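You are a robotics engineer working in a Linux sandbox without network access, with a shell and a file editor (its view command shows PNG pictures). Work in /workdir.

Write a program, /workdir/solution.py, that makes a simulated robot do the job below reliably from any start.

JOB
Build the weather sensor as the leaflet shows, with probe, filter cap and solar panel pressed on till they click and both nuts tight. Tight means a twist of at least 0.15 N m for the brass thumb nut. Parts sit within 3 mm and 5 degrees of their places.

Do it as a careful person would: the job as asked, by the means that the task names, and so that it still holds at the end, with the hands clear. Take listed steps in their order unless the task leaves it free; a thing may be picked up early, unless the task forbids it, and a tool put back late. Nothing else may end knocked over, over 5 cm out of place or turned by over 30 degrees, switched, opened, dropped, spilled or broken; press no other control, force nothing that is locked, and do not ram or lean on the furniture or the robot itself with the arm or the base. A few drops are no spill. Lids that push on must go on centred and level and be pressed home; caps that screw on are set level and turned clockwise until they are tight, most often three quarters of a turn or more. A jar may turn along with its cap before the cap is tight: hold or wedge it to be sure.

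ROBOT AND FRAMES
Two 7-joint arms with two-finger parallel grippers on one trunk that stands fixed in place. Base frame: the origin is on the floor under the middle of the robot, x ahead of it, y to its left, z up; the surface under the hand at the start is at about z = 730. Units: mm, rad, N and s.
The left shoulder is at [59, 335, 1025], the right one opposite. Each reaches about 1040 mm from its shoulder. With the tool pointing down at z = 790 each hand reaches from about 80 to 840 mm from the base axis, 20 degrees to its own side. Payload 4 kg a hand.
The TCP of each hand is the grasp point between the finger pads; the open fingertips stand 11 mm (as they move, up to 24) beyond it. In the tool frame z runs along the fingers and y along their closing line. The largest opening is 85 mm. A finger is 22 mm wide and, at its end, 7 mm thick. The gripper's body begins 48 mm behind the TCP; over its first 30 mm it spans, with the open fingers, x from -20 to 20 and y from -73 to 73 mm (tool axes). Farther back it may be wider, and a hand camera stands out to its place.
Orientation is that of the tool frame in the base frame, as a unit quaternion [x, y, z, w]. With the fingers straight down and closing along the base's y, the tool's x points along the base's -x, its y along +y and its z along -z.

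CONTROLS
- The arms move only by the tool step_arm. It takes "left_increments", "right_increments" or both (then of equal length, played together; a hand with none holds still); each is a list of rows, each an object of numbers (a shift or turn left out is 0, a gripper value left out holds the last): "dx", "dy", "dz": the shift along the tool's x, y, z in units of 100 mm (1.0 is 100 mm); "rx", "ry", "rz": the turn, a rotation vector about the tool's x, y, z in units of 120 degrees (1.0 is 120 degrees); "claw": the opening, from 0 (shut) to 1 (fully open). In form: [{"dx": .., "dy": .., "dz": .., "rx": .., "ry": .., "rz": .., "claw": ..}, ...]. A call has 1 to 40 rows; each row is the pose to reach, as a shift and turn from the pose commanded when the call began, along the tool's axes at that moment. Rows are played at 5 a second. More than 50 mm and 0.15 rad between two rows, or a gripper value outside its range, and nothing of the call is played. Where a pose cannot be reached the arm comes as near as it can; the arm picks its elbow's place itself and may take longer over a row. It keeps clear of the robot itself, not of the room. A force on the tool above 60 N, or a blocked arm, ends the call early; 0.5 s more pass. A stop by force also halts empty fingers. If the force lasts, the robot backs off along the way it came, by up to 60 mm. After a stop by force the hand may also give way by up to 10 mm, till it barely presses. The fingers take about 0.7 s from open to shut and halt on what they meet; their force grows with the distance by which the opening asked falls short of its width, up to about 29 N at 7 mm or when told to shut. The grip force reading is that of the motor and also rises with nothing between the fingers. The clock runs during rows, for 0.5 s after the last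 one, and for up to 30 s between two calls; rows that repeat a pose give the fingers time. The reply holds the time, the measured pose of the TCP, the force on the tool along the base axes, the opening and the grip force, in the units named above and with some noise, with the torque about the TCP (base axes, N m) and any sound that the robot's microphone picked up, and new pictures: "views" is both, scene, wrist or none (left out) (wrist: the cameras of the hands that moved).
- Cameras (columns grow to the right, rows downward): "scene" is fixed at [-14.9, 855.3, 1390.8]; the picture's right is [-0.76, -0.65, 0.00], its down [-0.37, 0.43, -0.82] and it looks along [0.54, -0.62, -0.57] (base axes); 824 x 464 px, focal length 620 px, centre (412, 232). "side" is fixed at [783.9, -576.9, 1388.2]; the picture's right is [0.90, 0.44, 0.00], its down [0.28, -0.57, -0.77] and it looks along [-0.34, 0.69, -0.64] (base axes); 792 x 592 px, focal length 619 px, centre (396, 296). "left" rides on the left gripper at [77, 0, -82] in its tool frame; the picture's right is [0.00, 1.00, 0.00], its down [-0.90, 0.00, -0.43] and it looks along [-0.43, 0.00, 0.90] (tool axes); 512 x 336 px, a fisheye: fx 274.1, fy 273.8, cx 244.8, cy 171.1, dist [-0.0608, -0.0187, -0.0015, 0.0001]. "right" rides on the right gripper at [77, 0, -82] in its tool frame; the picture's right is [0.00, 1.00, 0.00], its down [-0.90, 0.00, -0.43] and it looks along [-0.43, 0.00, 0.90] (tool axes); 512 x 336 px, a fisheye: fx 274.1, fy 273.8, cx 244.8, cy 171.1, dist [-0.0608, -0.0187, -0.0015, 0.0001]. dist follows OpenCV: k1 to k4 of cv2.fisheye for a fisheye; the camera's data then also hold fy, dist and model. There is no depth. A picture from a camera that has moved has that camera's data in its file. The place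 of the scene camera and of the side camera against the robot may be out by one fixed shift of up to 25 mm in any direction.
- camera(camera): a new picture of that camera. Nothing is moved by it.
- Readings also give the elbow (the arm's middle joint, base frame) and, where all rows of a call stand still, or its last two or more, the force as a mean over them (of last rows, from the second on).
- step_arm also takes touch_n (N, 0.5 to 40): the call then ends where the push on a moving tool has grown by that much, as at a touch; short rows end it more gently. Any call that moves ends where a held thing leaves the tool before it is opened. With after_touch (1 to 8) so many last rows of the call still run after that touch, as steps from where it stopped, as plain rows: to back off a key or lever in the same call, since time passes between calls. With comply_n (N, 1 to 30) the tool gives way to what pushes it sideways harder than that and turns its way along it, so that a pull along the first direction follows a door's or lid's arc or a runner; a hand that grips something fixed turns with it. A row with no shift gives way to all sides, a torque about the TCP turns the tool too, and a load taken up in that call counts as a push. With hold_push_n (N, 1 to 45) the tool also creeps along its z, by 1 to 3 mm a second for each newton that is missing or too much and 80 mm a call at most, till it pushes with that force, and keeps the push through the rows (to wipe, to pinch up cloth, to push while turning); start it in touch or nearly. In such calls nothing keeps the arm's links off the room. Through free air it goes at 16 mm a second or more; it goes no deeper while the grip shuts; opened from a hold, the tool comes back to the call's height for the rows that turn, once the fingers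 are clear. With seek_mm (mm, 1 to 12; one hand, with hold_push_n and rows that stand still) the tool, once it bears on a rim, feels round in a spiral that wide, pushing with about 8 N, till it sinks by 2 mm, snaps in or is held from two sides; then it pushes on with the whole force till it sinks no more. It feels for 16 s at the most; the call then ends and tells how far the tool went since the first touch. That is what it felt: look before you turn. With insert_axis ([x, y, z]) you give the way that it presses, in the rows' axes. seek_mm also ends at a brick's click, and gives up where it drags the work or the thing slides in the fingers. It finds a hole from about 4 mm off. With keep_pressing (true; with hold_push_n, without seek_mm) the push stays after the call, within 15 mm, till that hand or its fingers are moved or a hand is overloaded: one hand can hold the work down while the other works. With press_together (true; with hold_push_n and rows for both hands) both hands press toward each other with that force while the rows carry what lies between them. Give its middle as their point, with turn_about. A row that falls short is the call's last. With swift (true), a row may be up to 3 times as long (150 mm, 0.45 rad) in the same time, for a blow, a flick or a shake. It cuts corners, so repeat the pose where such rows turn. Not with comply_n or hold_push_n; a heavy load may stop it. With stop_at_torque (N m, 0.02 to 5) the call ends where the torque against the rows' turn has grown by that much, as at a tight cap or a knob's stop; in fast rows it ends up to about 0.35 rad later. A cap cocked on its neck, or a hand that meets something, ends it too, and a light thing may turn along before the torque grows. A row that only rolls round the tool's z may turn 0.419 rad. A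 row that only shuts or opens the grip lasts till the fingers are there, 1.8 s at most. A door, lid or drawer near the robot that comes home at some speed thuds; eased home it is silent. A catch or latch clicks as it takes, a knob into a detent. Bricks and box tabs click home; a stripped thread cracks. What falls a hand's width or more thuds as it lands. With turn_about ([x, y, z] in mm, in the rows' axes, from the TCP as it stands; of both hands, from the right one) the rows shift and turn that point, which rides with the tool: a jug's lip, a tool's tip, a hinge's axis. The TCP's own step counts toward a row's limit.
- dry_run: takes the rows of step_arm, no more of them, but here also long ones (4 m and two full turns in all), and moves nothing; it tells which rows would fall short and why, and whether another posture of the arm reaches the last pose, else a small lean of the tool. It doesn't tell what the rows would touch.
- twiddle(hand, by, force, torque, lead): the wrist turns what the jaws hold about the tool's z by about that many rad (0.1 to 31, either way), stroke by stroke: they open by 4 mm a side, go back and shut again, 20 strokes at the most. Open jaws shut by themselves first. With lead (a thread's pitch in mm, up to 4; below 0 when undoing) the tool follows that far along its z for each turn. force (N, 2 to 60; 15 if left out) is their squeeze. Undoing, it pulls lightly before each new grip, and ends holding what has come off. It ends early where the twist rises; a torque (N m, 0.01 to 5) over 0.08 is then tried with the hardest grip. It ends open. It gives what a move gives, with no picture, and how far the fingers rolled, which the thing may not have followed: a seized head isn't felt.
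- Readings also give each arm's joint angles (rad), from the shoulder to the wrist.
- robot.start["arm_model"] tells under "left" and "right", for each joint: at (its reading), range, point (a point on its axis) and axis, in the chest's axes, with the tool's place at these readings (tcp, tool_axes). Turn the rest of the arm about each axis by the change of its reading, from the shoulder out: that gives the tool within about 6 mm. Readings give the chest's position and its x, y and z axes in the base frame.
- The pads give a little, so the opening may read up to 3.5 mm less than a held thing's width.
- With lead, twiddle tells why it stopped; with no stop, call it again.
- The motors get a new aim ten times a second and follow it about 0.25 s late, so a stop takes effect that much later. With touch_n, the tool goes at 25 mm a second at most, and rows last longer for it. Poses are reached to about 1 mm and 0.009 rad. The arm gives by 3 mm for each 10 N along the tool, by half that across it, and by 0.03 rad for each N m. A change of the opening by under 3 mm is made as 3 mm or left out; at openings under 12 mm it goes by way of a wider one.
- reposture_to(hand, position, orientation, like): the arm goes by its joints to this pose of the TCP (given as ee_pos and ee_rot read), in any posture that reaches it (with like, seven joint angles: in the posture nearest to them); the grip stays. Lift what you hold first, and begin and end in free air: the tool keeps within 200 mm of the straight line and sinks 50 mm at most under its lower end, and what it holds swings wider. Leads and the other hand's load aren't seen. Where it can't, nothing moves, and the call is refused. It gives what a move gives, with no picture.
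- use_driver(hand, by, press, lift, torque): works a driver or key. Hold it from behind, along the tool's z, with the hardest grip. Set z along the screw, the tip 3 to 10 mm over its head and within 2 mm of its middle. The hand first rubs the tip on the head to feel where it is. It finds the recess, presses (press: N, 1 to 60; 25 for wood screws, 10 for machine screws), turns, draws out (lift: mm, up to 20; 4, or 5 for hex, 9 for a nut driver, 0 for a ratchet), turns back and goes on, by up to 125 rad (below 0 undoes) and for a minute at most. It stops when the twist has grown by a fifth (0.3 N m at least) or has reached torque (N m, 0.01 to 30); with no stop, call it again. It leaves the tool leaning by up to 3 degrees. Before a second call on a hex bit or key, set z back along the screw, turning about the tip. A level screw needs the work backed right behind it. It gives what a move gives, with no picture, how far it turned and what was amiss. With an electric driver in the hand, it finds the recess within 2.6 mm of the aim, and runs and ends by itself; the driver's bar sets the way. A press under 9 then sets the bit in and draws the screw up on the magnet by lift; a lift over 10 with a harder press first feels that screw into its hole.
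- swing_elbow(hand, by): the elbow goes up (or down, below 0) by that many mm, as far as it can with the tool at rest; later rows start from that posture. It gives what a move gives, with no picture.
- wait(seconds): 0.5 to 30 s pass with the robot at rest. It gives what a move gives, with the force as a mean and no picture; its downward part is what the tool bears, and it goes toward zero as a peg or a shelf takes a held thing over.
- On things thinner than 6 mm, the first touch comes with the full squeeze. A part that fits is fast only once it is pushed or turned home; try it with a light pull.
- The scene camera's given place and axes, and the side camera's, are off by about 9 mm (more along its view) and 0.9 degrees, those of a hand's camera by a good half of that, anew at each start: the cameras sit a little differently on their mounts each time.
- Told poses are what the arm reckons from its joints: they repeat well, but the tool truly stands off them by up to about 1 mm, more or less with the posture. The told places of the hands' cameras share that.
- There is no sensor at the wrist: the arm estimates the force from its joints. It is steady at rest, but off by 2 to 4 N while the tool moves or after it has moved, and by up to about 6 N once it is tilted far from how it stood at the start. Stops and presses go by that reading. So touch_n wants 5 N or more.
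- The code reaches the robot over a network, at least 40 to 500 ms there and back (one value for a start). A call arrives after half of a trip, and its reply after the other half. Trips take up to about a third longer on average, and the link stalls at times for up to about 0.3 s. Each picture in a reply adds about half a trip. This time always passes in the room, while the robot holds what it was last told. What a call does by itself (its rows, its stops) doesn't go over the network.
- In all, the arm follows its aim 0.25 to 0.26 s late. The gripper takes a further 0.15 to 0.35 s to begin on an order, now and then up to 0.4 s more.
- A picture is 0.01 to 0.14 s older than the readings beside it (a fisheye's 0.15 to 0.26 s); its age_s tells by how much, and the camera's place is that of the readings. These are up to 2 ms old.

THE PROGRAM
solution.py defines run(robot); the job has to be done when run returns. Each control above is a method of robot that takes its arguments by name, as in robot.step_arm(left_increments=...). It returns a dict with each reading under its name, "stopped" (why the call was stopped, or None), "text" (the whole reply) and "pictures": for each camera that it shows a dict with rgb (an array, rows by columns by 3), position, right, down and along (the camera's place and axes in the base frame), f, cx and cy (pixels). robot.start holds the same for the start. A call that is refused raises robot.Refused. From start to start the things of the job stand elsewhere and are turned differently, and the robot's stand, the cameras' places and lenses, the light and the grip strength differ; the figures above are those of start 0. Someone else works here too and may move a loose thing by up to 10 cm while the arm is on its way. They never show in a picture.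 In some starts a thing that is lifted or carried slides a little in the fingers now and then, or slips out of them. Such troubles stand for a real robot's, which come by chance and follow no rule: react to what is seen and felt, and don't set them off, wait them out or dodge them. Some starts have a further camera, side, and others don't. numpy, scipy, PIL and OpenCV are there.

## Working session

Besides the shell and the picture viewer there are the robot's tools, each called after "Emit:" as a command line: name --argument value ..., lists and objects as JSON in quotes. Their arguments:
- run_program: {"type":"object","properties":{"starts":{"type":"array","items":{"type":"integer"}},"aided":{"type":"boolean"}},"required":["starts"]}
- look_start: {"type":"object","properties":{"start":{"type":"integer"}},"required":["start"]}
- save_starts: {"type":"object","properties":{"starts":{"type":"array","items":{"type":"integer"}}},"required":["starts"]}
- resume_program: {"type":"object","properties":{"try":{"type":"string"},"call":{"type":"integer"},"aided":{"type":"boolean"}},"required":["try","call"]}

Start 0 reads:
time: 0.0
left_ee_pos: [504.4, 202.3, 1023.7]
left_ee_rot: [-0.001, 1.0, 0.0, 0.001]
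left_force: [0.0, 0.0, 0.0]
left_wrist_torque: [0.0, 0.0, 0.0]
left_opening: 85.1
left_grip_force: 0.0
left_joint angles: [-0.253, 0.525, -0.873, 1.424, 0.401, 1.375, 2.512]
left_elbow: [258.1, 388.9, 1391.0]
right_ee_pos: [430.1, -163.0, 1076.7]
right_ee_rot: [0.0, 1.0, 0.0, 0.0]
right_force: [0.0, 0.0, 0.0]
right_wrist_torque: [0.0, 0.0, 0.0]
right_opening: 85.1
right_grip_force: 0.1
right_joint angles: [-0.143, 0.316, -0.78, 1.478, 0.222, 1.438, 2.501]
right_elbow: [183.8, -354.9, 1426.1]
chest position: [-0.2, -0.0, 1024.7]
chest axes: [[1.0, 0.0004, 0.0], [-0.0004, 1.0, 0.0], [0.0, 0.0, 1.0]]
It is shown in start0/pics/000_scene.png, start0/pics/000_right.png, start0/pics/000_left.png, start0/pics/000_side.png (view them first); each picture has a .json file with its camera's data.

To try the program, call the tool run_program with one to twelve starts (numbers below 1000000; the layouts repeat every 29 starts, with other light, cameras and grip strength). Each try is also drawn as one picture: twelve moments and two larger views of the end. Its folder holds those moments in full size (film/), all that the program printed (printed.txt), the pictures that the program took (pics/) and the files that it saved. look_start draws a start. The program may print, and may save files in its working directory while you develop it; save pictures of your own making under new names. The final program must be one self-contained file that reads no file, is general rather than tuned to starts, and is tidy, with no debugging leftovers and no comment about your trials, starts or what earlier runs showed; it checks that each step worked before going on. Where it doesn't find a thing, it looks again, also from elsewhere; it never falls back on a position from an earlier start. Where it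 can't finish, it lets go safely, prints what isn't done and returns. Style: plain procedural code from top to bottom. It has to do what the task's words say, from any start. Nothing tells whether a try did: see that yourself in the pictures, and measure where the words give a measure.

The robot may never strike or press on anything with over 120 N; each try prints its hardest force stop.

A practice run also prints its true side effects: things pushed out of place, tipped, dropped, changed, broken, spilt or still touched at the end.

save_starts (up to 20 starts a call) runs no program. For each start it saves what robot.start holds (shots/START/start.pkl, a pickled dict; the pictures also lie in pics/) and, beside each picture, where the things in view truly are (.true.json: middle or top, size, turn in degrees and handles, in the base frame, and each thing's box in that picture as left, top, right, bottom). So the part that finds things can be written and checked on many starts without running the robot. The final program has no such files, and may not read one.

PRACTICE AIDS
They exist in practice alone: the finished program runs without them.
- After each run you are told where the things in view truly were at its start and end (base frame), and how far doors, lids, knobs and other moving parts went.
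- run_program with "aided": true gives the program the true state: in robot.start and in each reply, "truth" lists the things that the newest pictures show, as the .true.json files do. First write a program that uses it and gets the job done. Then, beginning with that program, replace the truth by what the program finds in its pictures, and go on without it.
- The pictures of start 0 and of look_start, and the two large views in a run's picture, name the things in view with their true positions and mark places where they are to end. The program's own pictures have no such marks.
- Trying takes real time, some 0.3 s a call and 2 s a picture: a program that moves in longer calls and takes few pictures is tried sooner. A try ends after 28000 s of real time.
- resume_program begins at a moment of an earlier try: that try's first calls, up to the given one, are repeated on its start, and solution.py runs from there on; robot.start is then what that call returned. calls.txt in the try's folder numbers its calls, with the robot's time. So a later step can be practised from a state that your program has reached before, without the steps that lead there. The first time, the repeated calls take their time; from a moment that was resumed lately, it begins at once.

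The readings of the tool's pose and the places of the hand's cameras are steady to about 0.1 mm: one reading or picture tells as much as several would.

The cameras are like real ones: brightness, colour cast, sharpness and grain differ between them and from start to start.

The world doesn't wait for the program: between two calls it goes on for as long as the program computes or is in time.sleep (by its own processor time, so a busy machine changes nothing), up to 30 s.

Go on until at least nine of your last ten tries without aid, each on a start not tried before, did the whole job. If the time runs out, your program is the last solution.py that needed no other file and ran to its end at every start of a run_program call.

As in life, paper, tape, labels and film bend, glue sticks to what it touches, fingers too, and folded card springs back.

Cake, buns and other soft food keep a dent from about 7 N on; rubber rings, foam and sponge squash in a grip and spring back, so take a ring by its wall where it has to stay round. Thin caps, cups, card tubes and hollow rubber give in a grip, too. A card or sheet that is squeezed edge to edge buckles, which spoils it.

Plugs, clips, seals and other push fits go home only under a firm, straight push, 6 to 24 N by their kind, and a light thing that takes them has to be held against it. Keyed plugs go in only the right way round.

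```bash
cd /workdir; ls -laR . | head -50; cat start0/pics/*.json
```

```text
.:
total 16
drwxr-xr-x  4 agent agent 4096 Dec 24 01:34 .
drwxr-xr-x 22 root  root  4096 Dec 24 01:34 ..
drwxr-xr-x  2 agent agent 4096 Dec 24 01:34 pics
drwxr-xr-x  3 agent agent 4096 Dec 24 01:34 start0

./pics:
total 8
drwxr-xr-x 2 agent agent 4096 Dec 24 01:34 .
drwxr-xr-x 4 agent agent 4096 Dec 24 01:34 ..

./start0:
total 12
drwxr-xr-x 3 agent agent 4096 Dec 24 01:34 .
drwxr-xr-x 4 agent agent 4096 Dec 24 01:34 ..
drwxr-xr-x 2 agent agent 4096 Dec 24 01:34 pics

./start0/pics:
total 1852
drwxr-xr-x 2 agent agent   4096 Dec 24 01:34 .
drwxr-xr-x 3 agent agent   4096 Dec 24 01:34 ..
-rw-r--r-- 1 agent agent    271 Jan  1  1970 000_left.json
-rw-r--r-- 1 agent agent 220971 Jan  1  1970 000_left.png
-rw-r--r-- 1 agent agent    273 Jan  1  1970 000_right.json
-rw-r--r-- 1 agent agent 287295 Jan  1  1970 000_right.png
-rw-r--r-- 1 agent agent    196 Jan  1  1970 000_scene.json
-rw-r--r-- 1 agent agent 589664 Jan  1  1970 000_scene.png
-rw-r--r-- 1 agent agent    196 Jan  1  1970 000_side.json
-rw-r--r-- 1 agent agent 767562 Jan  1  1970 000_side.png
{"position": [426.9, 203.3, 1105.5], "right": [-0.0028, 1.0, -0.0012], "down": [0.9023, 0.003, 0.4312], "along": [0.4312, 0.0001, -0.9023], "f": 274.1, "cx": 244.8, "cy": 171.1, "fy": 273.8, "dist": [-0.0608, -0.0187, -0.0015, 0.0001], "model": "fisheye", "age_s": 0.248}{"position": [352.7, -162.8, 1158.0], "right": [-0.0013, 1.0, -0.0001], "down": [0.9028, 0.0012, 0.4302], "along": [0.4302, 0.0005, -0.9028], "f": 274.1, "cx": 244.8, "cy": 171.1, "fy": 273.8, "dist": [-0.0608, -0.0187, -0.0015, 0.0001], "model": "fisheye", "age_s": 0.229}{"position": [-14.9, 855.3, 1390.8], "right": [-0.7572, -0.6532, 0.0], "down": [-0.3712, 0.4303, -0.8228], "along":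 [0.5374, -0.623, -0.5683], "f": 620.5, "cx": 412.0, "cy": 232.0, "age_s": 0.085}{"position": [783.9, -576.9, 1388.2], "right": [0.8989, 0.4382, 0.0], "down": [0.2792, -0.5727, -0.7708], "along": [-0.3378, 0.6929, -0.6371], "f": 618.8, "cx": 396.0, "cy": 296.0, "age_s": 0.092}
```

View /workdir/start0/pics/000_scene.png

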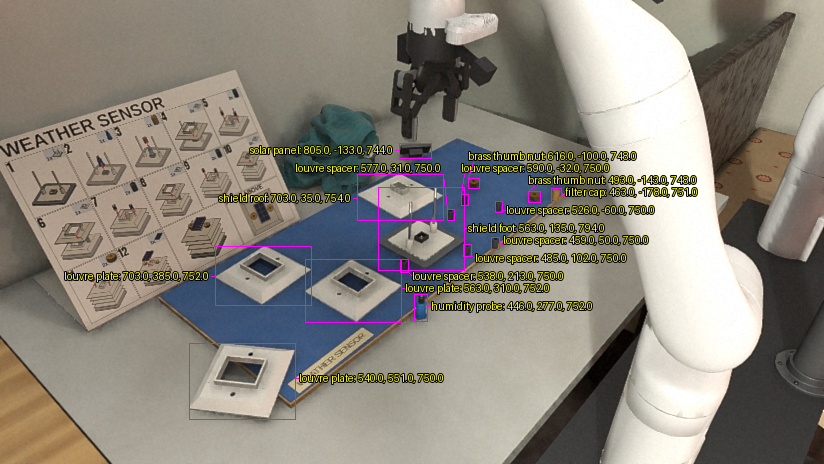

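View /workdir/start0/pics/000_right.png

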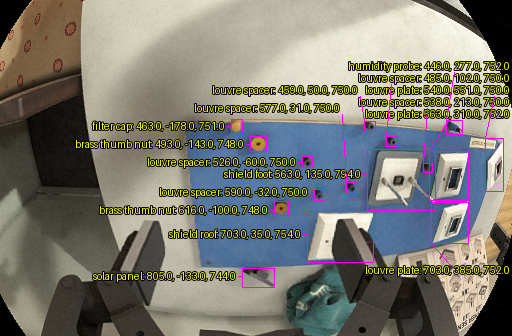

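View /workdir/start0/pics/000_left.png

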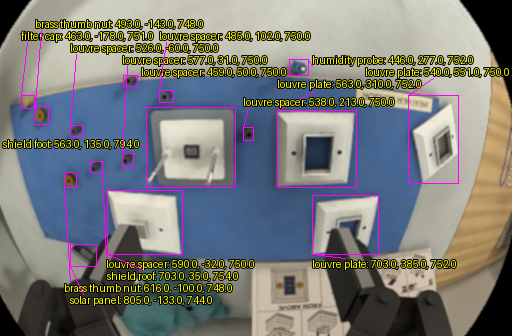

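View /workdir/start0/pics/000_side.png

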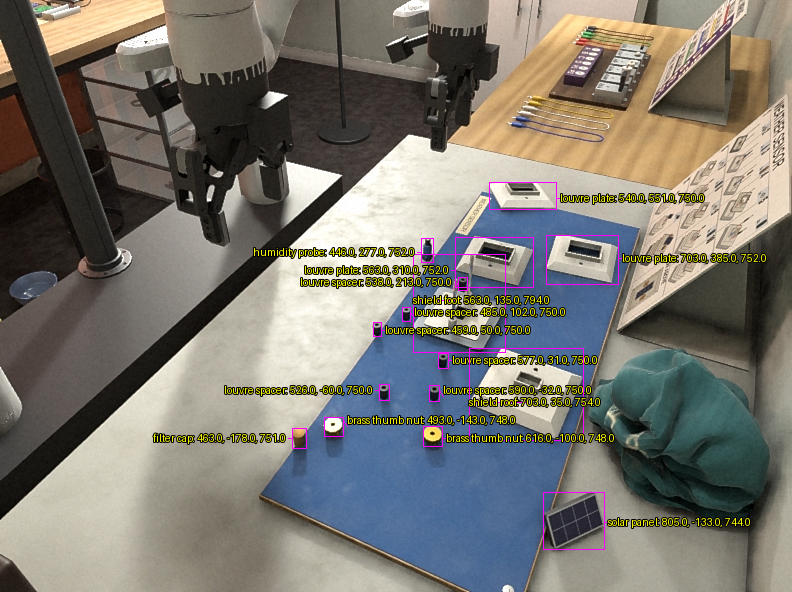

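Emit:
save_starts --starts '[0,1,2,3,4,5,6,7,8,9,10,11,12,13,14,15,16,17,18,19]'

```text
shots/0: start.pkl, pics/000_scene.true.json, pics/000_right.true.json, pics/000_left.true.json, pics/000_side.true.json
shots/1: start.pkl, pics/000_scene.true.json, pics/000_right.true.json, pics/000_left.true.json, pics/000_side.true.json
shots/2: start.pkl, pics/000_scene.true.json, pics/000_right.true.json, pics/000_left.true.json, pics/000_side.true.json
shots/3: start.pkl, pics/000_scene.true.json, pics/000_right.true.json, pics/000_left.true.json, pics/000_side.true.json
shots/4: start.pkl, pics/000_scene.true.json, pics/000_right.true.json, pics/000_left.true.json, pics/000_side.true.json
shots/5: start.pkl, pics/000_scene.true.json, pics/000_right.true.json, pics/000_left.true.json, pics/000_side.true.json
shots/6: start.pkl, pics/000_scene.true.json, pics/000_right.true.json, pics/000_left.true.json, pics/000_side.true.json
shots/7: start.pkl, pics/000_scene.true.json, pics/000_right.true.json, pics/000_left.true.json, pics/000_side.true.json
shots/8: start.pkl, pics/000_scene.true.json, pics/000_right.true.json, pics/000_left.true.json, pics/000_side.true.json
shots/9: start.pkl, pics/000_scene.true.json, pics/000_right.true.json, pics/000_left.true.json, pics/000_side.true.json
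shots/10: start.pkl, pics/000_scene.true.json, pics/000_right.true.json, pics/000_left.true.json, pics/000_side.true.json
shots/11: start.pkl, pics/000_scene.true.json, pics/000_right.true.json, pics/000_left.true.json, pics/000_side.true.json
shots/12: start.pkl, pics/000_scene.true.json, pics/000_right.true.json, pics/000_left.true.json, pics/000_side.true.json
shots/13: start.pkl, pics/000_scene.true.json, pics/000_right.true.json, pics/000_left.true.json, pics/000_side.true.json
shots/14: start.pkl, pics/000_scene.true.json, pics/000_right.true.json, pics/000_left.true.json, pics/000_side.true.json
shots/15: start.pkl, pics/000_scene.true.json, pics/000_right.true.json, pics/000_left.true.json, pics/000_side.true.json
shots/16: start.pkl, pics/000_scene.true.json, pics/000_right.true.json, pics/000_left.true.json, pics/000_side.true.json
shots/17: start.pkl, pics/000_scene.true.json, pics/000_right.true.json, pics/000_left.true.json, pics/000_side.true.json
shots/18: start.pkl, pics/000_scene.true.json, pics/000_right.true.json, pics/000_left.true.json, pics/000_side.true.json
shots/19: start.pkl, pics/000_scene.true.json, pics/000_right.true.json, pics/000_left.true.json, pics/000_side.true.json
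```

```bash
cd /workdir; nproc; free -g; python3 -c "import sys,cv2,numpy,scipy;print(sys.version,cv2.__version__,numpy.__version__,scipy.__version__)"; pip list 2>/dev/null; ls shots shots/0 shots/0/*
```

```text
2
               total        used        free      shared  buff/cache   available
Mem:               3           0           3           0           0           3
Swap:              0           0           0
3.13.15 (main, Aug  5 2026, 12:25:43) [GCC 15.3.0] 4.12.0 2.3.5 1.16.1
shots/0/start.pkl

shots:
0
1
10
11
12
13
14
15
16
17
18
19
2
3
4
5
6
7
8
9

shots/0:
pics
start.pkl

shots/0/pics:
000_left.json
000_left.png
000_left.true.json
000_right.json
000_right.png
000_right.true.json
000_scene.json
000_scene.png
000_scene.true.json
000_side.json
000_side.png
000_side.true.json
```

Emit:
save_starts --starts '[20,21,22,23,24,25,26,27,28]'

```text
shots/20: start.pkl, pics/000_scene.true.json, pics/000_right.true.json, pics/000_left.true.json, pics/000_side.true.json
shots/21: start.pkl, pics/000_scene.true.json, pics/000_right.true.json, pics/000_left.true.json, pics/000_side.true.json
shots/22: start.pkl, pics/000_scene.true.json, pics/000_right.true.json, pics/000_left.true.json, pics/000_side.true.json
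shots/23: start.pkl, pics/000_scene.true.json, pics/000_right.true.json, pics/000_left.true.json, pics/000_side.true.json
shots/24: start.pkl, pics/000_scene.true.json, pics/000_right.true.json, pics/000_left.true.json, pics/000_side.true.json
shots/25: start.pkl, pics/000_scene.true.json, pics/000_right.true.json, pics/000_left.true.json, pics/000_side.true.json
shots/26: start.pkl, pics/000_scene.true.json, pics/000_right.true.json, pics/000_left.true.json, pics/000_side.true.json
shots/27: start.pkl, pics/000_scene.true.json, pics/000_right.true.json, pics/000_left.true.json, pics/000_side.true.json
shots/28: start.pkl, pics/000_scene.true.json, pics/000_right.true.json, pics/000_left.true.json, pics/000_side.true.json
```

```bash
cd /workdir; mkdir -p dev tmp; cat > dev/overview.py <<'E'
import pickle, json, numpy as np, cv2, glob
def truth(s):
    T={}
    for f in glob.glob(f'shots/{s}/pics/*.true.json'):
        for t in json.load(open(f))['things']:
            T[(t['name'],tuple(t.get('centre',t.get('top'))))]=t
    return list(T.values())
if __name__=='__main__':
  for s in range(29):
    d=pickle.load(open(f'shots/{s}/start.pkl','rb'))
    print('==',s,d['left_ee_pos'],d['right_ee_pos'],d['chest position'],list(d['pictures']), len(truth(s)))
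    for t in sorted(truth(s),key=lambda t:t['name']):
        print('   ',t['name'],[int(v) for v in t['centre']],t['yaw'],t['tilt'],t['foot_top_z'], t['size'] if s<3 else '')
E
python3 dev/overview.py | head -140
```

```text
== 0 [504.4, 202.3, 1023.7] [430.1, -163.0, 1076.7] [-0.2, -0.0, 1024.7] ['scene', 'right', 'left', 'side'] 16
    brass thumb nut [493, -143, 748] 175.0 0 [741.0, 755.0] [23.0, 22.0, 14.0]
    brass thumb nut [616, -100, 748] -96.0 0 [741.0, 755.0] [23.0, 22.0, 14.0]
    filter cap [463, -178, 751] -101.0 0 [741.0, 762.0] [16.0, 16.0, 21.0]
    humidity probe [446, 277, 752] 63.0 0 [730.0, 774.0] [16.0, 16.0, 44.0]
    louvre plate [563, 310, 752] -87.0 0 [741.0, 763.0] [112.0, 112.0, 22.0]
    louvre plate [540, 551, 750] 122.0 7 [730.0, 771.0] [112.0, 112.0, 22.0]
    louvre plate [703, 385, 752] -85.0 0 [741.0, 763.0] [112.0, 112.0, 22.0]
    louvre spacer [538, 213, 750] -7.0 0 [741.0, 759.0] [13.0, 12.0, 18.0]
    louvre spacer [590, -32, 750] -105.0 0 [741.0, 759.0] [13.0, 12.0, 18.0]
    louvre spacer [459, 50, 750] -67.0 0 [741.0, 759.0] [13.0, 12.0, 18.0]
    louvre spacer [577, 31, 750] 77.0 0 [741.0, 759.0] [13.0, 12.0, 18.0]
    louvre spacer [526, -60, 750] -141.0 0 [741.0, 759.0] [13.0, 12.0, 18.0]
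    louvre spacer [485, 102, 750] 155.0 0 [741.0, 759.0] [13.0, 12.0, 18.0]
    shield foot [563, 135, 794] -90.0 0 [741.0, 847.0] [116.0, 116.0, 106.0]
    shield roof [703, 35, 754] -93.0 0 [741.0, 766.0] [124.0, 124.0, 26.0]
    solar panel [805, -133, 744] -40.0 51 [721.0, 766.0] [40.0, 70.0, 22.0]
== 1 [419.1, 188.9, 1124.2] [433.5, -152.3, 1100.4] [0.1, -0.1, 1024.8] ['scene', 'right', 'left', 'side'] 16
    brass thumb nut [661, -267, 748] -81.0 0 [741.0, 755.0] [23.0, 22.0, 14.0]
    brass thumb nut [526, -283, 748] -153.0 0 [741.0, 755.0] [23.0, 22.0, 14.0]
    filter cap [486, 109, 738] -88.0 90 [728.0, 747.0] [16.0, 16.0, 21.0]
    humidity probe [516, 219, 763] 26.0 0 [741.0, 785.0] [16.0, 16.0, 44.0]
    louvre plate [613, 210, 752] -87.0 0 [741.0, 763.0] [112.0, 112.0, 22.0]
    louvre plate [569, 446, 751] 34.0 7 [730.0, 772.0] [112.0, 112.0, 22.0]
    louvre plate [753, 285, 752] -85.0 0 [741.0, 763.0] [112.0, 112.0, 22.0]
    louvre spacer [494, 59, 739] 53.0 0 [730.0, 748.0] [13.0, 12.0, 18.0]
    louvre spacer [718, 165, 750] 12.0 0 [741.0, 759.0] [13.0, 12.0, 18.0]
    louvre spacer [547, -243, 750] 112.0 0 [741.0, 759.0] [13.0, 12.0, 18.0]
    louvre spacer [691, 165, 750] 96.0 0 [741.0, 759.0] [13.0, 12.0, 18.0]
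    louvre spacer [500, -199, 739] 7.0 0 [730.0, 748.0] [13.0, 12.0, 18.0]
    louvre spacer [467, -25, 739] -143.0 0 [730.0, 748.0] [13.0, 12.0, 18.0]
    shield foot [613, 35, 794] -90.0 0 [741.0, 847.0] [116.0, 116.0, 106.0]
    shield roof [754, -65, 754] -93.0 0 [741.0, 766.0] [124.0, 124.0, 26.0]
    solar panel [713, -240, 752] -5.0 0 [741.0, 763.0] [40.0, 70.0, 22.0]
== 2 [509.4, 190.6, 1046.8] [457.5, -294.0, 1092.6] [-0.0, -0.0, 1024.8] ['scene', 'right', 'left', 'side'] 16
    brass thumb nut [432, -117, 737] 84.0 0 [730.0, 744.0] [23.0, 22.0, 14.0]
    brass thumb nut [614, -210, 748] -90.0 0 [741.0, 755.0] [23.0, 22.0, 14.0]
    filter cap [572, -183, 751] -61.0 0 [741.0, 762.0] [16.0, 16.0, 21.0]
    humidity probe [446, 284, 752] -159.0 0 [730.0, 774.0] [16.0, 16.0, 44.0]
    louvre plate [663, 256, 752] -25.0 0 [741.0, 763.0] [112.0, 112.0, 22.0]
    louvre plate [488, 368, 752] 5.0 0 [741.0, 763.0] [112.0, 112.0, 22.0]
    louvre plate [686, 453, 752] -2.0 0 [741.0, 763.0] [112.0, 112.0, 22.0]
    louvre spacer [408, 81, 739] -147.0 0 [730.0, 748.0] [13.0, 12.0, 18.0]
    louvre spacer [655, 160, 750] 33.0 0 [741.0, 759.0] [13.0, 12.0, 18.0]
    louvre spacer [480, 148, 750] 132.0 0 [741.0, 759.0] [13.0, 12.0, 18.0]
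    louvre spacer [576, -108, 750] -57.0 0 [741.0, 759.0] [13.0, 12.0, 18.0]
    louvre spacer [465, -135, 750] -2.0 0 [741.0, 759.0] [13.0, 12.0, 18.0]
    louvre spacer [492, -234, 750] -107.0 0 [741.0, 759.0] [13.0, 12.0, 18.0]
    shield foot [563, 85, 794] -90.0 0 [741.0, 847.0] [116.0, 116.0, 106.0]
    shield roof [704, -15, 754] -93.0 0 [741.0, 766.0] [124.0, 124.0, 26.0]
    solar panel [743, -221, 752] -146.0 0 [741.0, 763.0] [40.0, 70.0, 22.0]
== 3 [425.3, 174.6, 1077.1] [405.5, -217.4, 1089.3] [-0.1, 0.0, 1024.8] ['scene', 'right', 'left', 'side'] 16
    brass thumb nut [575, -182, 748] -123.0 0 [741.0, 755.0] 
    brass thumb nut [511, -62, 748] -124.0 0 [741.0, 755.0] 
    filter cap [653, -199, 751] 16.0 0 [741.0, 762.0] 
    humidity probe [489, 332, 752] 47.0 0 [730.0, 774.0] 
    louvre plate [613, 310, 752] -87.0 0 [741.0, 763.0] 
    louvre plate [599, 551, 750] 11.0 8 [730.0, 770.0] 
    louvre plate [753, 385, 752] -85.0 0 [741.0, 763.0] 
    louvre spacer [667, -123, 750] -40.0 0 [741.0, 759.0] 
    louvre spacer [662, 36, 750] 11.0 0 [741.0, 759.0] 
    louvre spacer [484, 119, 739] -15.0 0 [730.0, 748.0] 
    louvre spacer [650, -11, 750] 170.0 0 [741.0, 759.0] 
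    louvre spacer [467, 10, 739] -108.0 0 [730.0, 748.0] 
    louvre spacer [496, 70, 739] 75.0 0 [730.0, 748.0] 
    shield foot [717, 157, 794] -44.0 0 [741.0, 847.0] 
    shield roof [755, -10, 754] -177.0 0 [741.0, 766.0] 
    solar panel [729, -189, 752] -171.0 0 [741.0, 763.0] 
== 4 [461.7, 286.7, 1110.2] [445.5, -112.7, 1117.6] [-0.2, 0.1, 1024.8] ['scene', 'right', 'left', 'side'] 16
    brass thumb nut [487, -103, 748] 26.0 0 [741.0, 755.0] 
    brass thumb nut [446, -105, 737] -167.0 0 [730.0, 744.0] 
    filter cap [432, 76, 740] -21.0 0 [730.0, 751.0] 
    humidity probe [436, 294, 752] 125.0 0 [730.0, 774.0] 
    louvre plate [563, 360, 752] -87.0 0 [741.0, 763.0] 
    louvre plate [465, 512, 752] 96.0 0 [741.0, 763.0] 
    louvre plate [678, 553, 752] 160.0 0 [741.0, 763.0] 
    louvre spacer [471, 123, 750] -154.0 0 [741.0, 759.0] 
    louvre spacer [646, 188, 750] 82.0 0 [741.0, 759.0] 
    louvre spacer [561, 85, 750] 67.0 0 [741.0, 759.0] 
    louvre spacer [565, 36, 750] -72.0 0 [741.0, 759.0] 
    louvre spacer [524, 36, 750] 116.0 0 [741.0, 759.0] 
    louvre spacer [526, -75, 750] 110.0 0 [741.0, 759.0] 
    shield foot [563, 185, 794] -90.0 0 [741.0, 847.0] 
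    shield roof [700, 27, 754] 2.0 0 [741.0, 766.0] 
    solar panel [741, -146, 752] 116.0 0 [741.0, 763.0] 
== 5 [420.7, 184.9, 1068.4] [438.6, -138.9, 1094.1] [0.0, 0.1, 1024.8] ['scene', 'right', 'left', 'side'] 16
    brass thumb nut [441, -98, 737] 158.0 0 [730.0, 744.0] 
    brass thumb nut [533, -149, 748] -102.0 0 [741.0, 755.0] 
    filter cap [450, 41, 740] -171.0 0 [730.0, 751.0] 
    humidity probe [509, 272, 763] 91.0 0 [741.0, 785.0] 
    louvre plate [655, 314, 752] 165.0 0 [741.0, 763.0] 
    louvre plate [494, 442, 752] 103.0 0 [741.0, 763.0] 
    louvre plate [700, 470, 752] -169.0 0 [741.0, 763.0] 
    louvre spacer [434, 91, 736] -90.0 90 [727.0, 745.0] 
    louvre spacer [577, -81, 750] 141.0 0 [741.0, 759.0] 
    louvre spacer [464, -150, 750] 104.0 0 [741.0, 759.0] 
    louvre spacer [760, 158, 750] 17.0 0 [741.0, 759.0] 
    louvre spacer [595, -126, 750] -22.0 0 [741.0, 759.0] 
    louvre spacer [495, -127, 750] 77.0 0 [741.0, 759.0] 
    shield foot [563, 135, 794] -90.0 0 [741.0, 847.0] 
    shield roof [703, 35, 754] -93.0 0 [741.0, 766.0] 
    solar panel [750, -190, 752] -107.0 0 [741.0, 763.0] 
== 6 [417.6, 192.2, 1094.4] [452.4, -83.7, 1085.7] [0.0, -0.1, 1024.6] ['scene', 'right', 'left', 'side'] 16
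    brass thumb nut [494, -75, 737] -45.0 0 [730.0, 744.0] 
    brass thumb nut [629, -103, 748] -114.0 0 [741.0, 755.0] 
    filter cap [529, 176, 751] 21.0 0 [741.0, 762.0] 
    humidity probe [485, 316, 738] -90.0 90 [730.0, 746.0] 
    louvre plate [613, 310, 752] -87.0 0 [741.0, 763.0] 
    louvre plate [579, 498, 752] -123.0 0 [741.0, 763.0] 
    louvre plate [749, 491, 752] -21.0 0 [741.0, 763.0] 
    louvre spacer [490, -17, 739] -146.0 0 [730.0, 748.0] 
    louvre spacer [716, -64, 750] -91.0 0 [741.0, 759.0] 
    louvre spacer [549, -126, 750] 173.0 0 [741.0, 759.0] 
    louvre spacer [738, 237, 750] -54.0 0 [741.0, 759.0] 
    louvre spacer [586, -24, 750] 115.0 0 [741.0, 759.0] 
    louvre spacer [500, 81, 739] -13.0 0 [730.0, 748.0] 
    shield foot [613, 135, 794] -90.0 0 [741.0, 847.0] 
    shield roof [753, 35, 754] -93.0 0 [741.0, 766.0] 
    solar panel [792, -172, 752] 51.0 0 [741.0, 763.0] 
== 7 [432.9, 328.4, 1128.6] [372.8, -50.3, 1029.3] [0.1, 0.2, 1024.7] ['scene', 'right', 'left', 'side'] 16
    brass thumb nut [484, 37, 737] -16.0 0 [730.0, 744.0] 
    brass thumb nut [603, -150, 748] -155.0 0 [741.0, 755.0] 
    filter cap [483, 176, 740] -100.0 0 [730.0, 751.0] 
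    humidity probe [481, 374, 752] 1.0 0 [730.0, 774.0] 
    louvre plate [613, 360, 752] -87.0 0 [741.0, 763.0] 
    louvre plate [553, 587, 750] -102.0 6 [730.0, 769.0] 
    louvre plate [753, 435, 752] -85.0 0 [741.0, 763.0] 
    louvre spacer [480, 135, 739] 89.0 0 [730.0, 748.0] 
    louvre spacer [696, 178, 750] 114.0 0 [741.0, 759.0] 
    louvre spacer [551, -100, 750] -139.0 0 [741.0, 759.0] 
    louvre spacer [707, 246, 750] 52.0 0 [741.0, 759.0] 
    louvre spacer [549, 69, 750] 92.0 0 [741.0, 759.0] 
    louvre spacer [521, 132, 750] -166.0 0 [741.0, 759.0] 
    shield foot [613, 185, 794] -90.0 0 [741.0, 847.0] 
    shield roof [753, 85, 754] -93.0 0 [741.0, 766.0] 
    solar panel [801, -136, 752] -161.0 0 [741.0, 763.0] 
== 8 [493.1, 229.1, 1054.4] [420.0, -186.1, 1102.7] [-0.0, 0.0, 1024.8] ['scene', 'right', 'left', 'side'] 16
    brass thumb nut [509, -177, 748] 159.0 0 [741.0, 755.0] 
    brass thumb nut [445, -202, 737] -74.0 0 [730.0, 744.0] 
    filter cap [446, 146, 740] -168.0 0 [730.0, 751.0] Traceback (most recent call last):
  File "/workdir/dev/overview.py", line 11, in <module>
    print('==',s,d['left_ee_pos'],d['right_ee_pos'],d['chest position'],list(d['pictures']), len(truth(s)))
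    ~~~~~^^^^^^^^^^^^^^^^^^^^^^^^^^^^^^^^^^^^^^^^^^^^^^^^^^^^^^^^^^^^^^^^^^^^^^^^^^^^^^^^^^^^^^^^^^^^^^^^^^
BrokenPipeError: [Errno 32] Broken pipe
```

```bash
cd /workdir; python3 -c "
import pickle,cv2,numpy as np
ims=[]
for s in range(12):
    d=pickle.load(open(f'shots/{s}/start.pkl','rb'))
    im=d['pictures']['scene']['rgb'][:,:,::-1]
    print(s,im.shape,{k:(v['rgb'].shape,v['f']) for k,v in d['pictures'].items()})
    ims.append(cv2.resize(im,(660,372),interpolation=cv2.INTER_AREA))
cv2.imwrite('tmp/a.png',np.vstack([np.hstack(ims[i:i+3]) for i in range(0,12,3)]))
"
```

```text
0 (464, 824, 3) {'scene': ((464, 824, 3), 620.5), 'right': ((336, 512, 3), 274.1), 'left': ((336, 512, 3), 274.1), 'side': ((592, 792, 3), 618.8)}
1 (464, 824, 3) {'scene': ((464, 824, 3), 623.2), 'right': ((336, 512, 3), 274.1), 'left': ((336, 512, 3), 274.1), 'side': ((592, 792, 3), 669.7)}
2 (464, 824, 3) {'scene': ((464, 824, 3), 630.9), 'right': ((336, 512, 3), 274.1), 'left': ((336, 512, 3), 274.1), 'side': ((592, 792, 3), 780.4)}
3 (464, 824, 3) {'scene': ((464, 824, 3), 637.4), 'right': ((336, 512, 3), 274.1), 'left': ((336, 512, 3), 274.1), 'side': ((592, 792, 3), 785.9)}
4 (464, 824, 3) {'scene': ((464, 824, 3), 522.8), 'right': ((336, 512, 3), 274.1), 'left': ((336, 512, 3), 274.1), 'side': ((592, 792, 3), 733.2)}
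5 (464, 824, 3) {'scene': ((464, 824, 3), 637.4), 'right': ((336, 512, 3), 274.1), 'left': ((336, 512, 3), 274.1), 'side': ((592, 792, 3), 712.2)}
6 (464, 824, 3) {'scene': ((464, 824, 3), 637.4), 'right': ((336, 512, 3), 274.1), 'left': ((336, 512, 3), 274.1), 'side': ((592, 792, 3), 707.5)}
7 (464, 824, 3) {'scene': ((464, 824, 3), 625.1), 'right': ((336, 512, 3), 274.1), 'left': ((336, 512, 3), 274.1), 'side': ((592, 792, 3), 749.0)}
8 (464, 824, 3) {'scene': ((464, 824, 3), 637.4), 'right': ((336, 512, 3), 274.1), 'left': ((336, 512, 3), 274.1), 'side': ((592, 792, 3), 711.2)}
9 (464, 824, 3) {'scene': ((464, 824, 3), 637.4), 'right': ((336, 512, 3), 274.1), 'left': ((336, 512, 3), 274.1), 'side': ((592, 792, 3), 666.8)}
10 (464, 824, 3) {'scene': ((464, 824, 3), 637.4), 'right': ((336, 512, 3), 274.1), 'left': ((336, 512, 3), 274.1), 'side': ((592, 792, 3), 782.5)}
11 (464, 824, 3) {'scene': ((464, 824, 3), 472.7), 'right': ((336, 512, 3), 274.1), 'left': ((336, 512, 3), 274.1), 'side': ((592, 792, 3), 694.4)}
```

View /workdir/tmp/a.png

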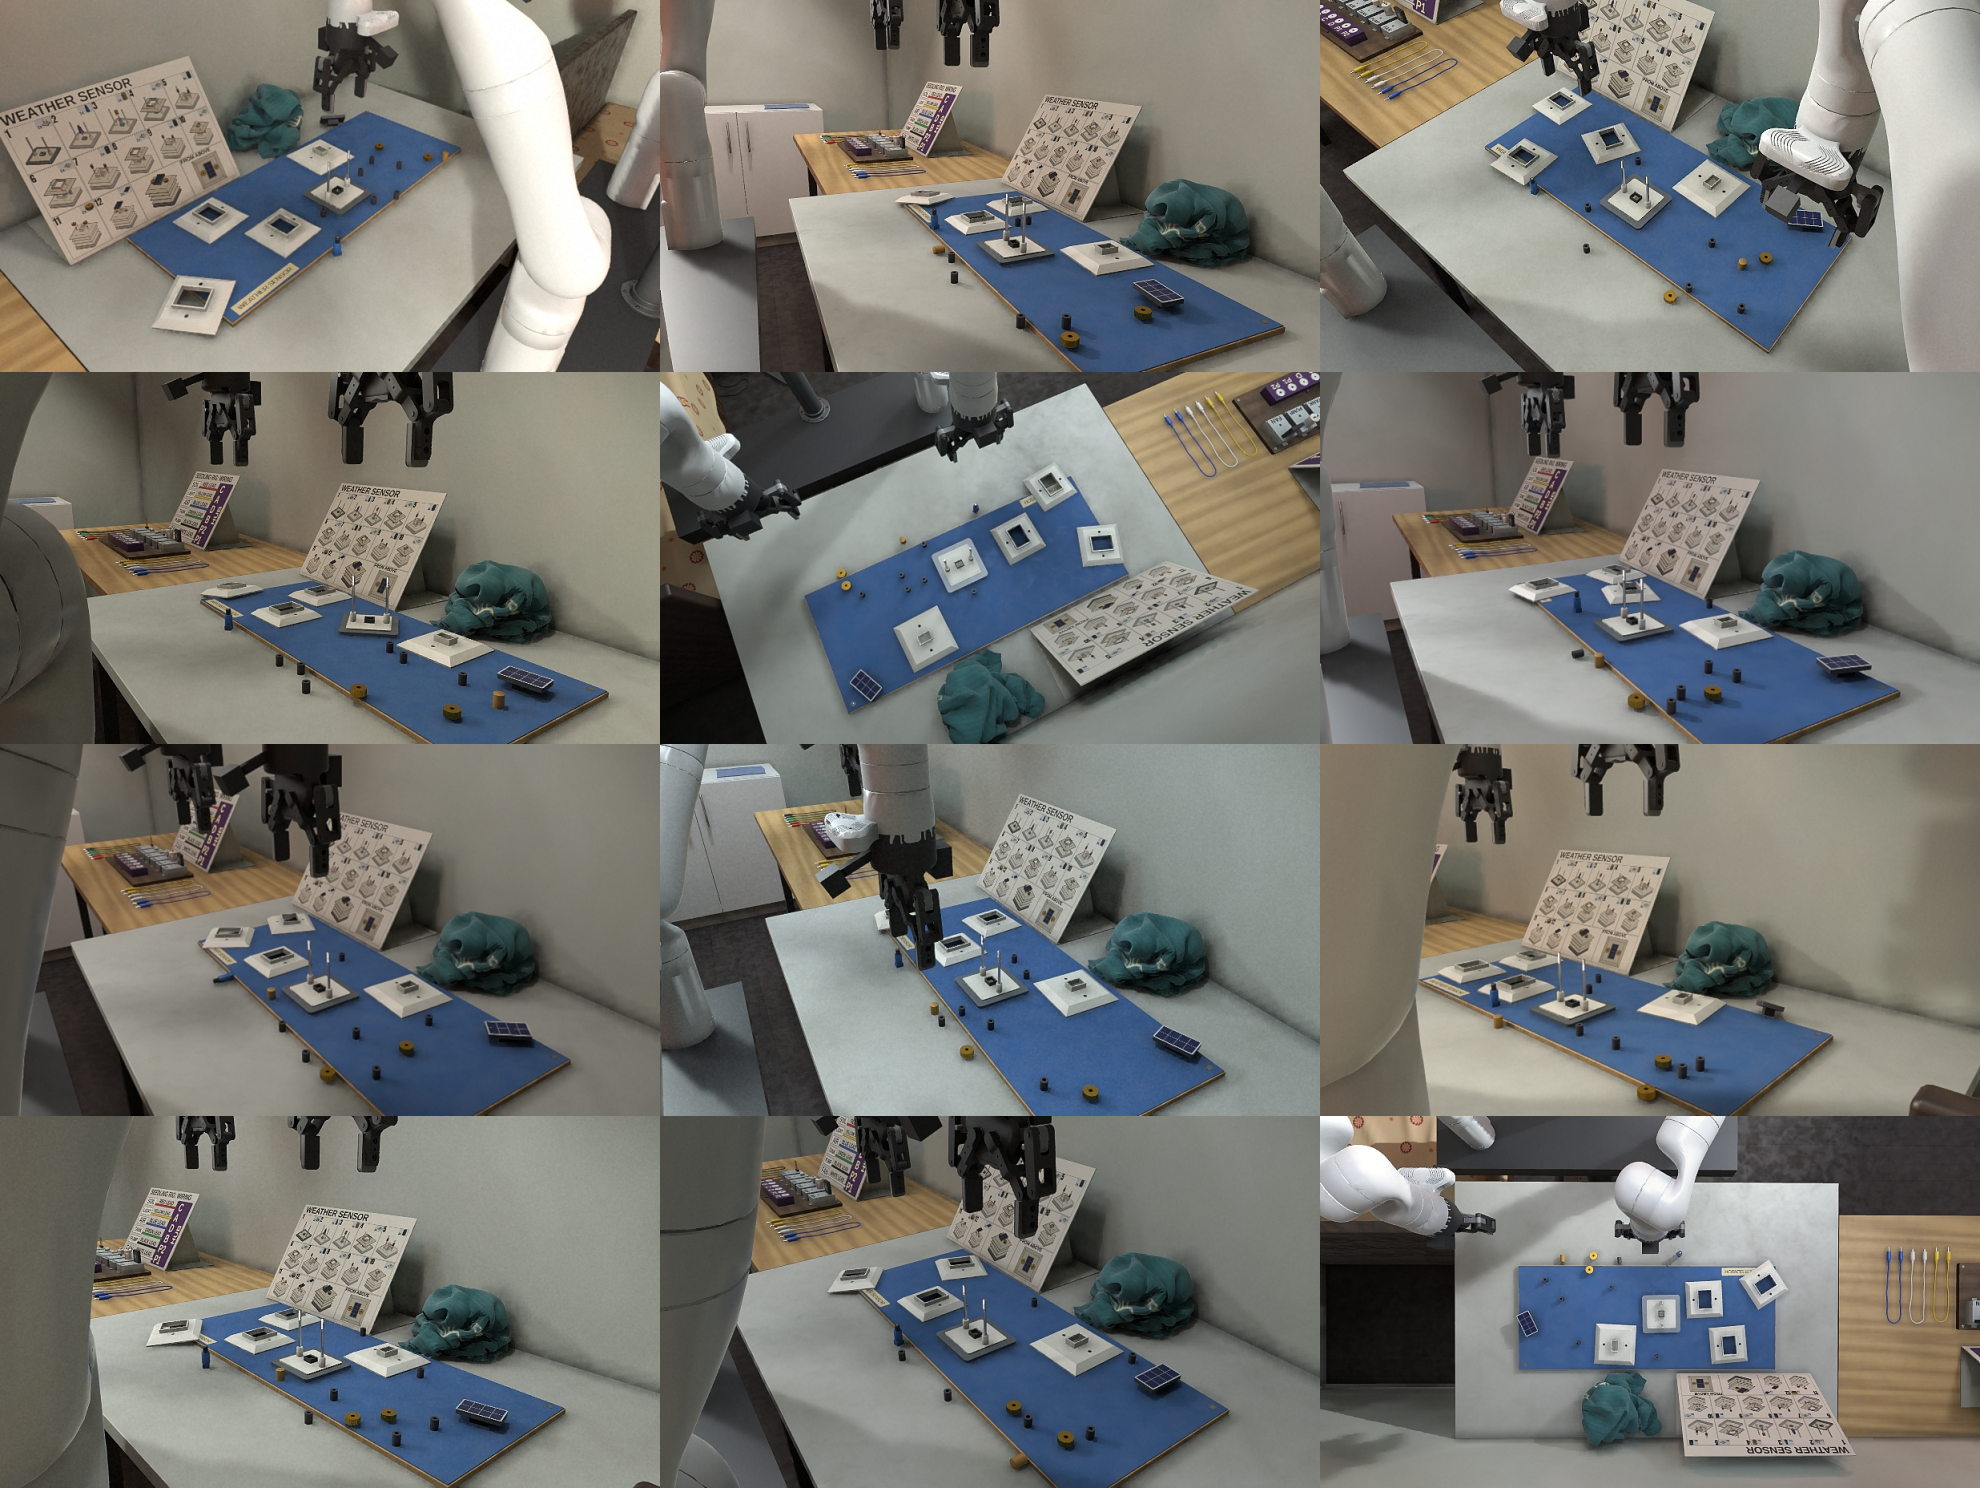

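```bash
cd /workdir; cat > dev/ov2.py <<'E'
import sys; sys.path.insert(0,'dev')
from overview import *
allp={}
for s in range(29):
    T=truth(s)
    f=[t for t in T if t['name']=='shield foot'][0]
    print('==',s,len(T),'foot',f['centre'],f['yaw'],f['tilt'], '|', '; '.join(f"{t['name']} {[int(v) for v in t['centre']]} y{t['yaw']} t{t['tilt']}" for t in T if t['tilt']!=0))
    for t in T: allp.setdefault(t['name'],[]).append(t['centre'])
for k,v in allp.items(): print(k,np.min(v,0),np.max(v,0))
print({(t['name'],tuple(t['size'])) for s in range(29) for t in truth(s)})
E
python3 dev/ov2.py
```

```text
== 0 16 foot [563.0, 135.0, 794.0] -90.0 0 | louvre plate [540, 551, 750] y122.0 t7; solar panel [805, -133, 744] y-40.0 t51
== 1 16 foot [613.0, 35.0, 794.0] -90.0 0 | louvre plate [569, 446, 751] y34.0 t7; filter cap [486, 109, 738] y-88.0 t90
== 2 16 foot [563.0, 85.0, 794.0] -90.0 0 | 
== 3 16 foot [717.0, 157.0, 794.0] -44.0 0 | louvre plate [599, 551, 750] y11.0 t8
== 4 16 foot [563.0, 185.0, 794.0] -90.0 0 | 
== 5 16 foot [563.0, 135.0, 794.0] -90.0 0 | louvre spacer [434, 91, 736] y-90.0 t90
== 6 16 foot [613.0, 135.0, 794.0] -90.0 0 | humidity probe [485, 316, 738] y-90.0 t90
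== 7 16 foot [613.0, 185.0, 794.0] -90.0 0 | louvre plate [553, 587, 750] y-102.0 t6
== 8 16 foot [563.0, 85.0, 794.0] -90.0 0 | solar panel [797, -188, 747] y123.0 t25
== 9 16 foot [613.0, 85.0, 794.0] -90.0 0 | louvre plate [495, 425, 751] y-122.0 t7
== 10 16 foot [563.0, 85.0, 794.0] -90.0 0 | louvre plate [474, 474, 749] y56.0 t6; filter cap [446, -206, 738] y88.0 t89
== 11 16 foot [608.0, 227.0, 794.0] 1.0 0 | louvre spacer [442, 97, 736] y-87.0 t90; filter cap [437, -78, 738] y88.0 t89
== 12 16 foot [663.0, 235.0, 794.0] -90.0 0 | louvre plate [613, 645, 750] y135.0 t7; brass thumb nut [550, -38, 739] y58.0 t32; brass thumb nut [547, 170, 738] y-18.0 t12
== 13 16 foot [563.0, 185.0, 794.0] -90.0 0 | brass thumb nut [449, 5, 739] y-160.0 t34
== 14 16 foot [567.0, 220.0, 794.0] 89.0 0 | louvre plate [477, 578, 748] y32.0 t6
== 15 16 foot [563.0, 135.0, 794.0] -90.0 0 | louvre plate [524, 555, 750] y57.0 t6
== 16 16 foot [563.0, 85.0, 794.0] -90.0 0 | louvre plate [495, 483, 750] y64.0 t6; humidity probe [435, 234, 738] y-91.0 t90
== 17 16 foot [663.0, 185.0, 794.0] -90.0 0 | 
== 18 16 foot [563.0, 85.0, 794.0] -90.0 0 | louvre plate [540, 497, 751] y-99.0 t9
== 19 16 foot [563.0, 135.0, 794.0] -90.0 0 | louvre spacer [446, -126, 736] y-35.0 t90
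== 20 16 foot [563.0, 85.0, 794.0] -90.0 0 | louvre plate [526, 505, 749] y-86.0 t8; louvre spacer [446, 74, 736] y-80.0 t90; filter cap [448, -204, 738] y-91.0 t90; brass thumb nut [426, 34, 737] y-84.0 t180
== 21 16 foot [563.0, 85.0, 794.0] -90.0 0 | louvre plate [598, 493, 751] y136.0 t7; humidity probe [428, 230, 738] y-101.0 t90; filter cap [444, -180, 738] y93.0 t90
== 22 16 foot [613.0, 135.0, 794.0] -90.0 0 | louvre plate [498, 487, 749] y-6.0 t6
== 23 16 foot [563.0, 85.0, 794.0] -90.0 0 | louvre plate [555, 492, 751] y41.0 t8; louvre spacer [431, 49, 736] y90.0 t90
== 24 16 foot [613.0, 235.0, 794.0] -90.0 0 | 
== 25 16 foot [563.0, 185.0, 794.0] -90.0 0 | louvre plate [457, 551, 750] y-60.0 t6; humidity probe [420, 314, 738] y-93.0 t90
== 26 16 foot [563.0, 85.0, 794.0] -90.0 0 | brass thumb nut [449, -53, 740] y-78.0 t52
== 27 16 foot [663.0, 35.0, 794.0] -90.0 0 | louvre plate [670, 443, 751] y19.0 t8; louvre spacer [534, -261, 736] y-90.0 t90
== 28 16 foot [663.0, 85.0, 794.0] -90.0 0 | louvre plate [591, 447, 752] y-144.0 t2; louvre spacer [549, 108, 736] y-89.0 t90; louvre spacer [532, -215, 736] y93.0 t90; humidity probe [526, 221, 738] y-90.0 t90
shield foot [563.  35. 794.] [717. 235. 794.]
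louvre plate [457. 210. 748.] [811. 645. 752.]
louvre spacer [ 408. -261.  736.] [864. 327. 750.]
shield roof [ 700. -107.  754.] [816. 135. 754.]
humidity probe [405. 175. 738.] [541. 426. 763.]
filter cap [ 413. -222.  738.] [653. 301. 751.]
brass thumb nut [ 410. -283.  737.] [661. 170. 748.]
solar panel [ 597. -355.  741.] [852. -39. 752.]
{('humidity probe', (16.0, 16.0, 44.0)), ('solar panel', (40.0, 70.0, 22.0)), ('louvre spacer', (13.0, 12.0, 18.0)), ('filter cap', (16.0, 16.0, 21.0)), ('shield roof', (124.0, 124.0, 26.0)), ('brass thumb nut', (23.0, 22.0, 14.0)), ('shield foot', (116.0, 116.0, 106.0)), ('louvre plate', (112.0, 112.0, 22.0))}
```

```bash
cd /workdir; python3 -c "
import pickle,cv2,numpy as np
d=pickle.load(open(f'shots/0/start.pkl','rb'))
im=d['pictures']['scene']['rgb'][:,:,::-1]
cv2.imwrite('tmp/a.png',cv2.resize(im[60:340,0:310],None,fx=4,fy=4,interpolation=cv2.INTER_CUBIC))
"
```

```text
(no output)
```

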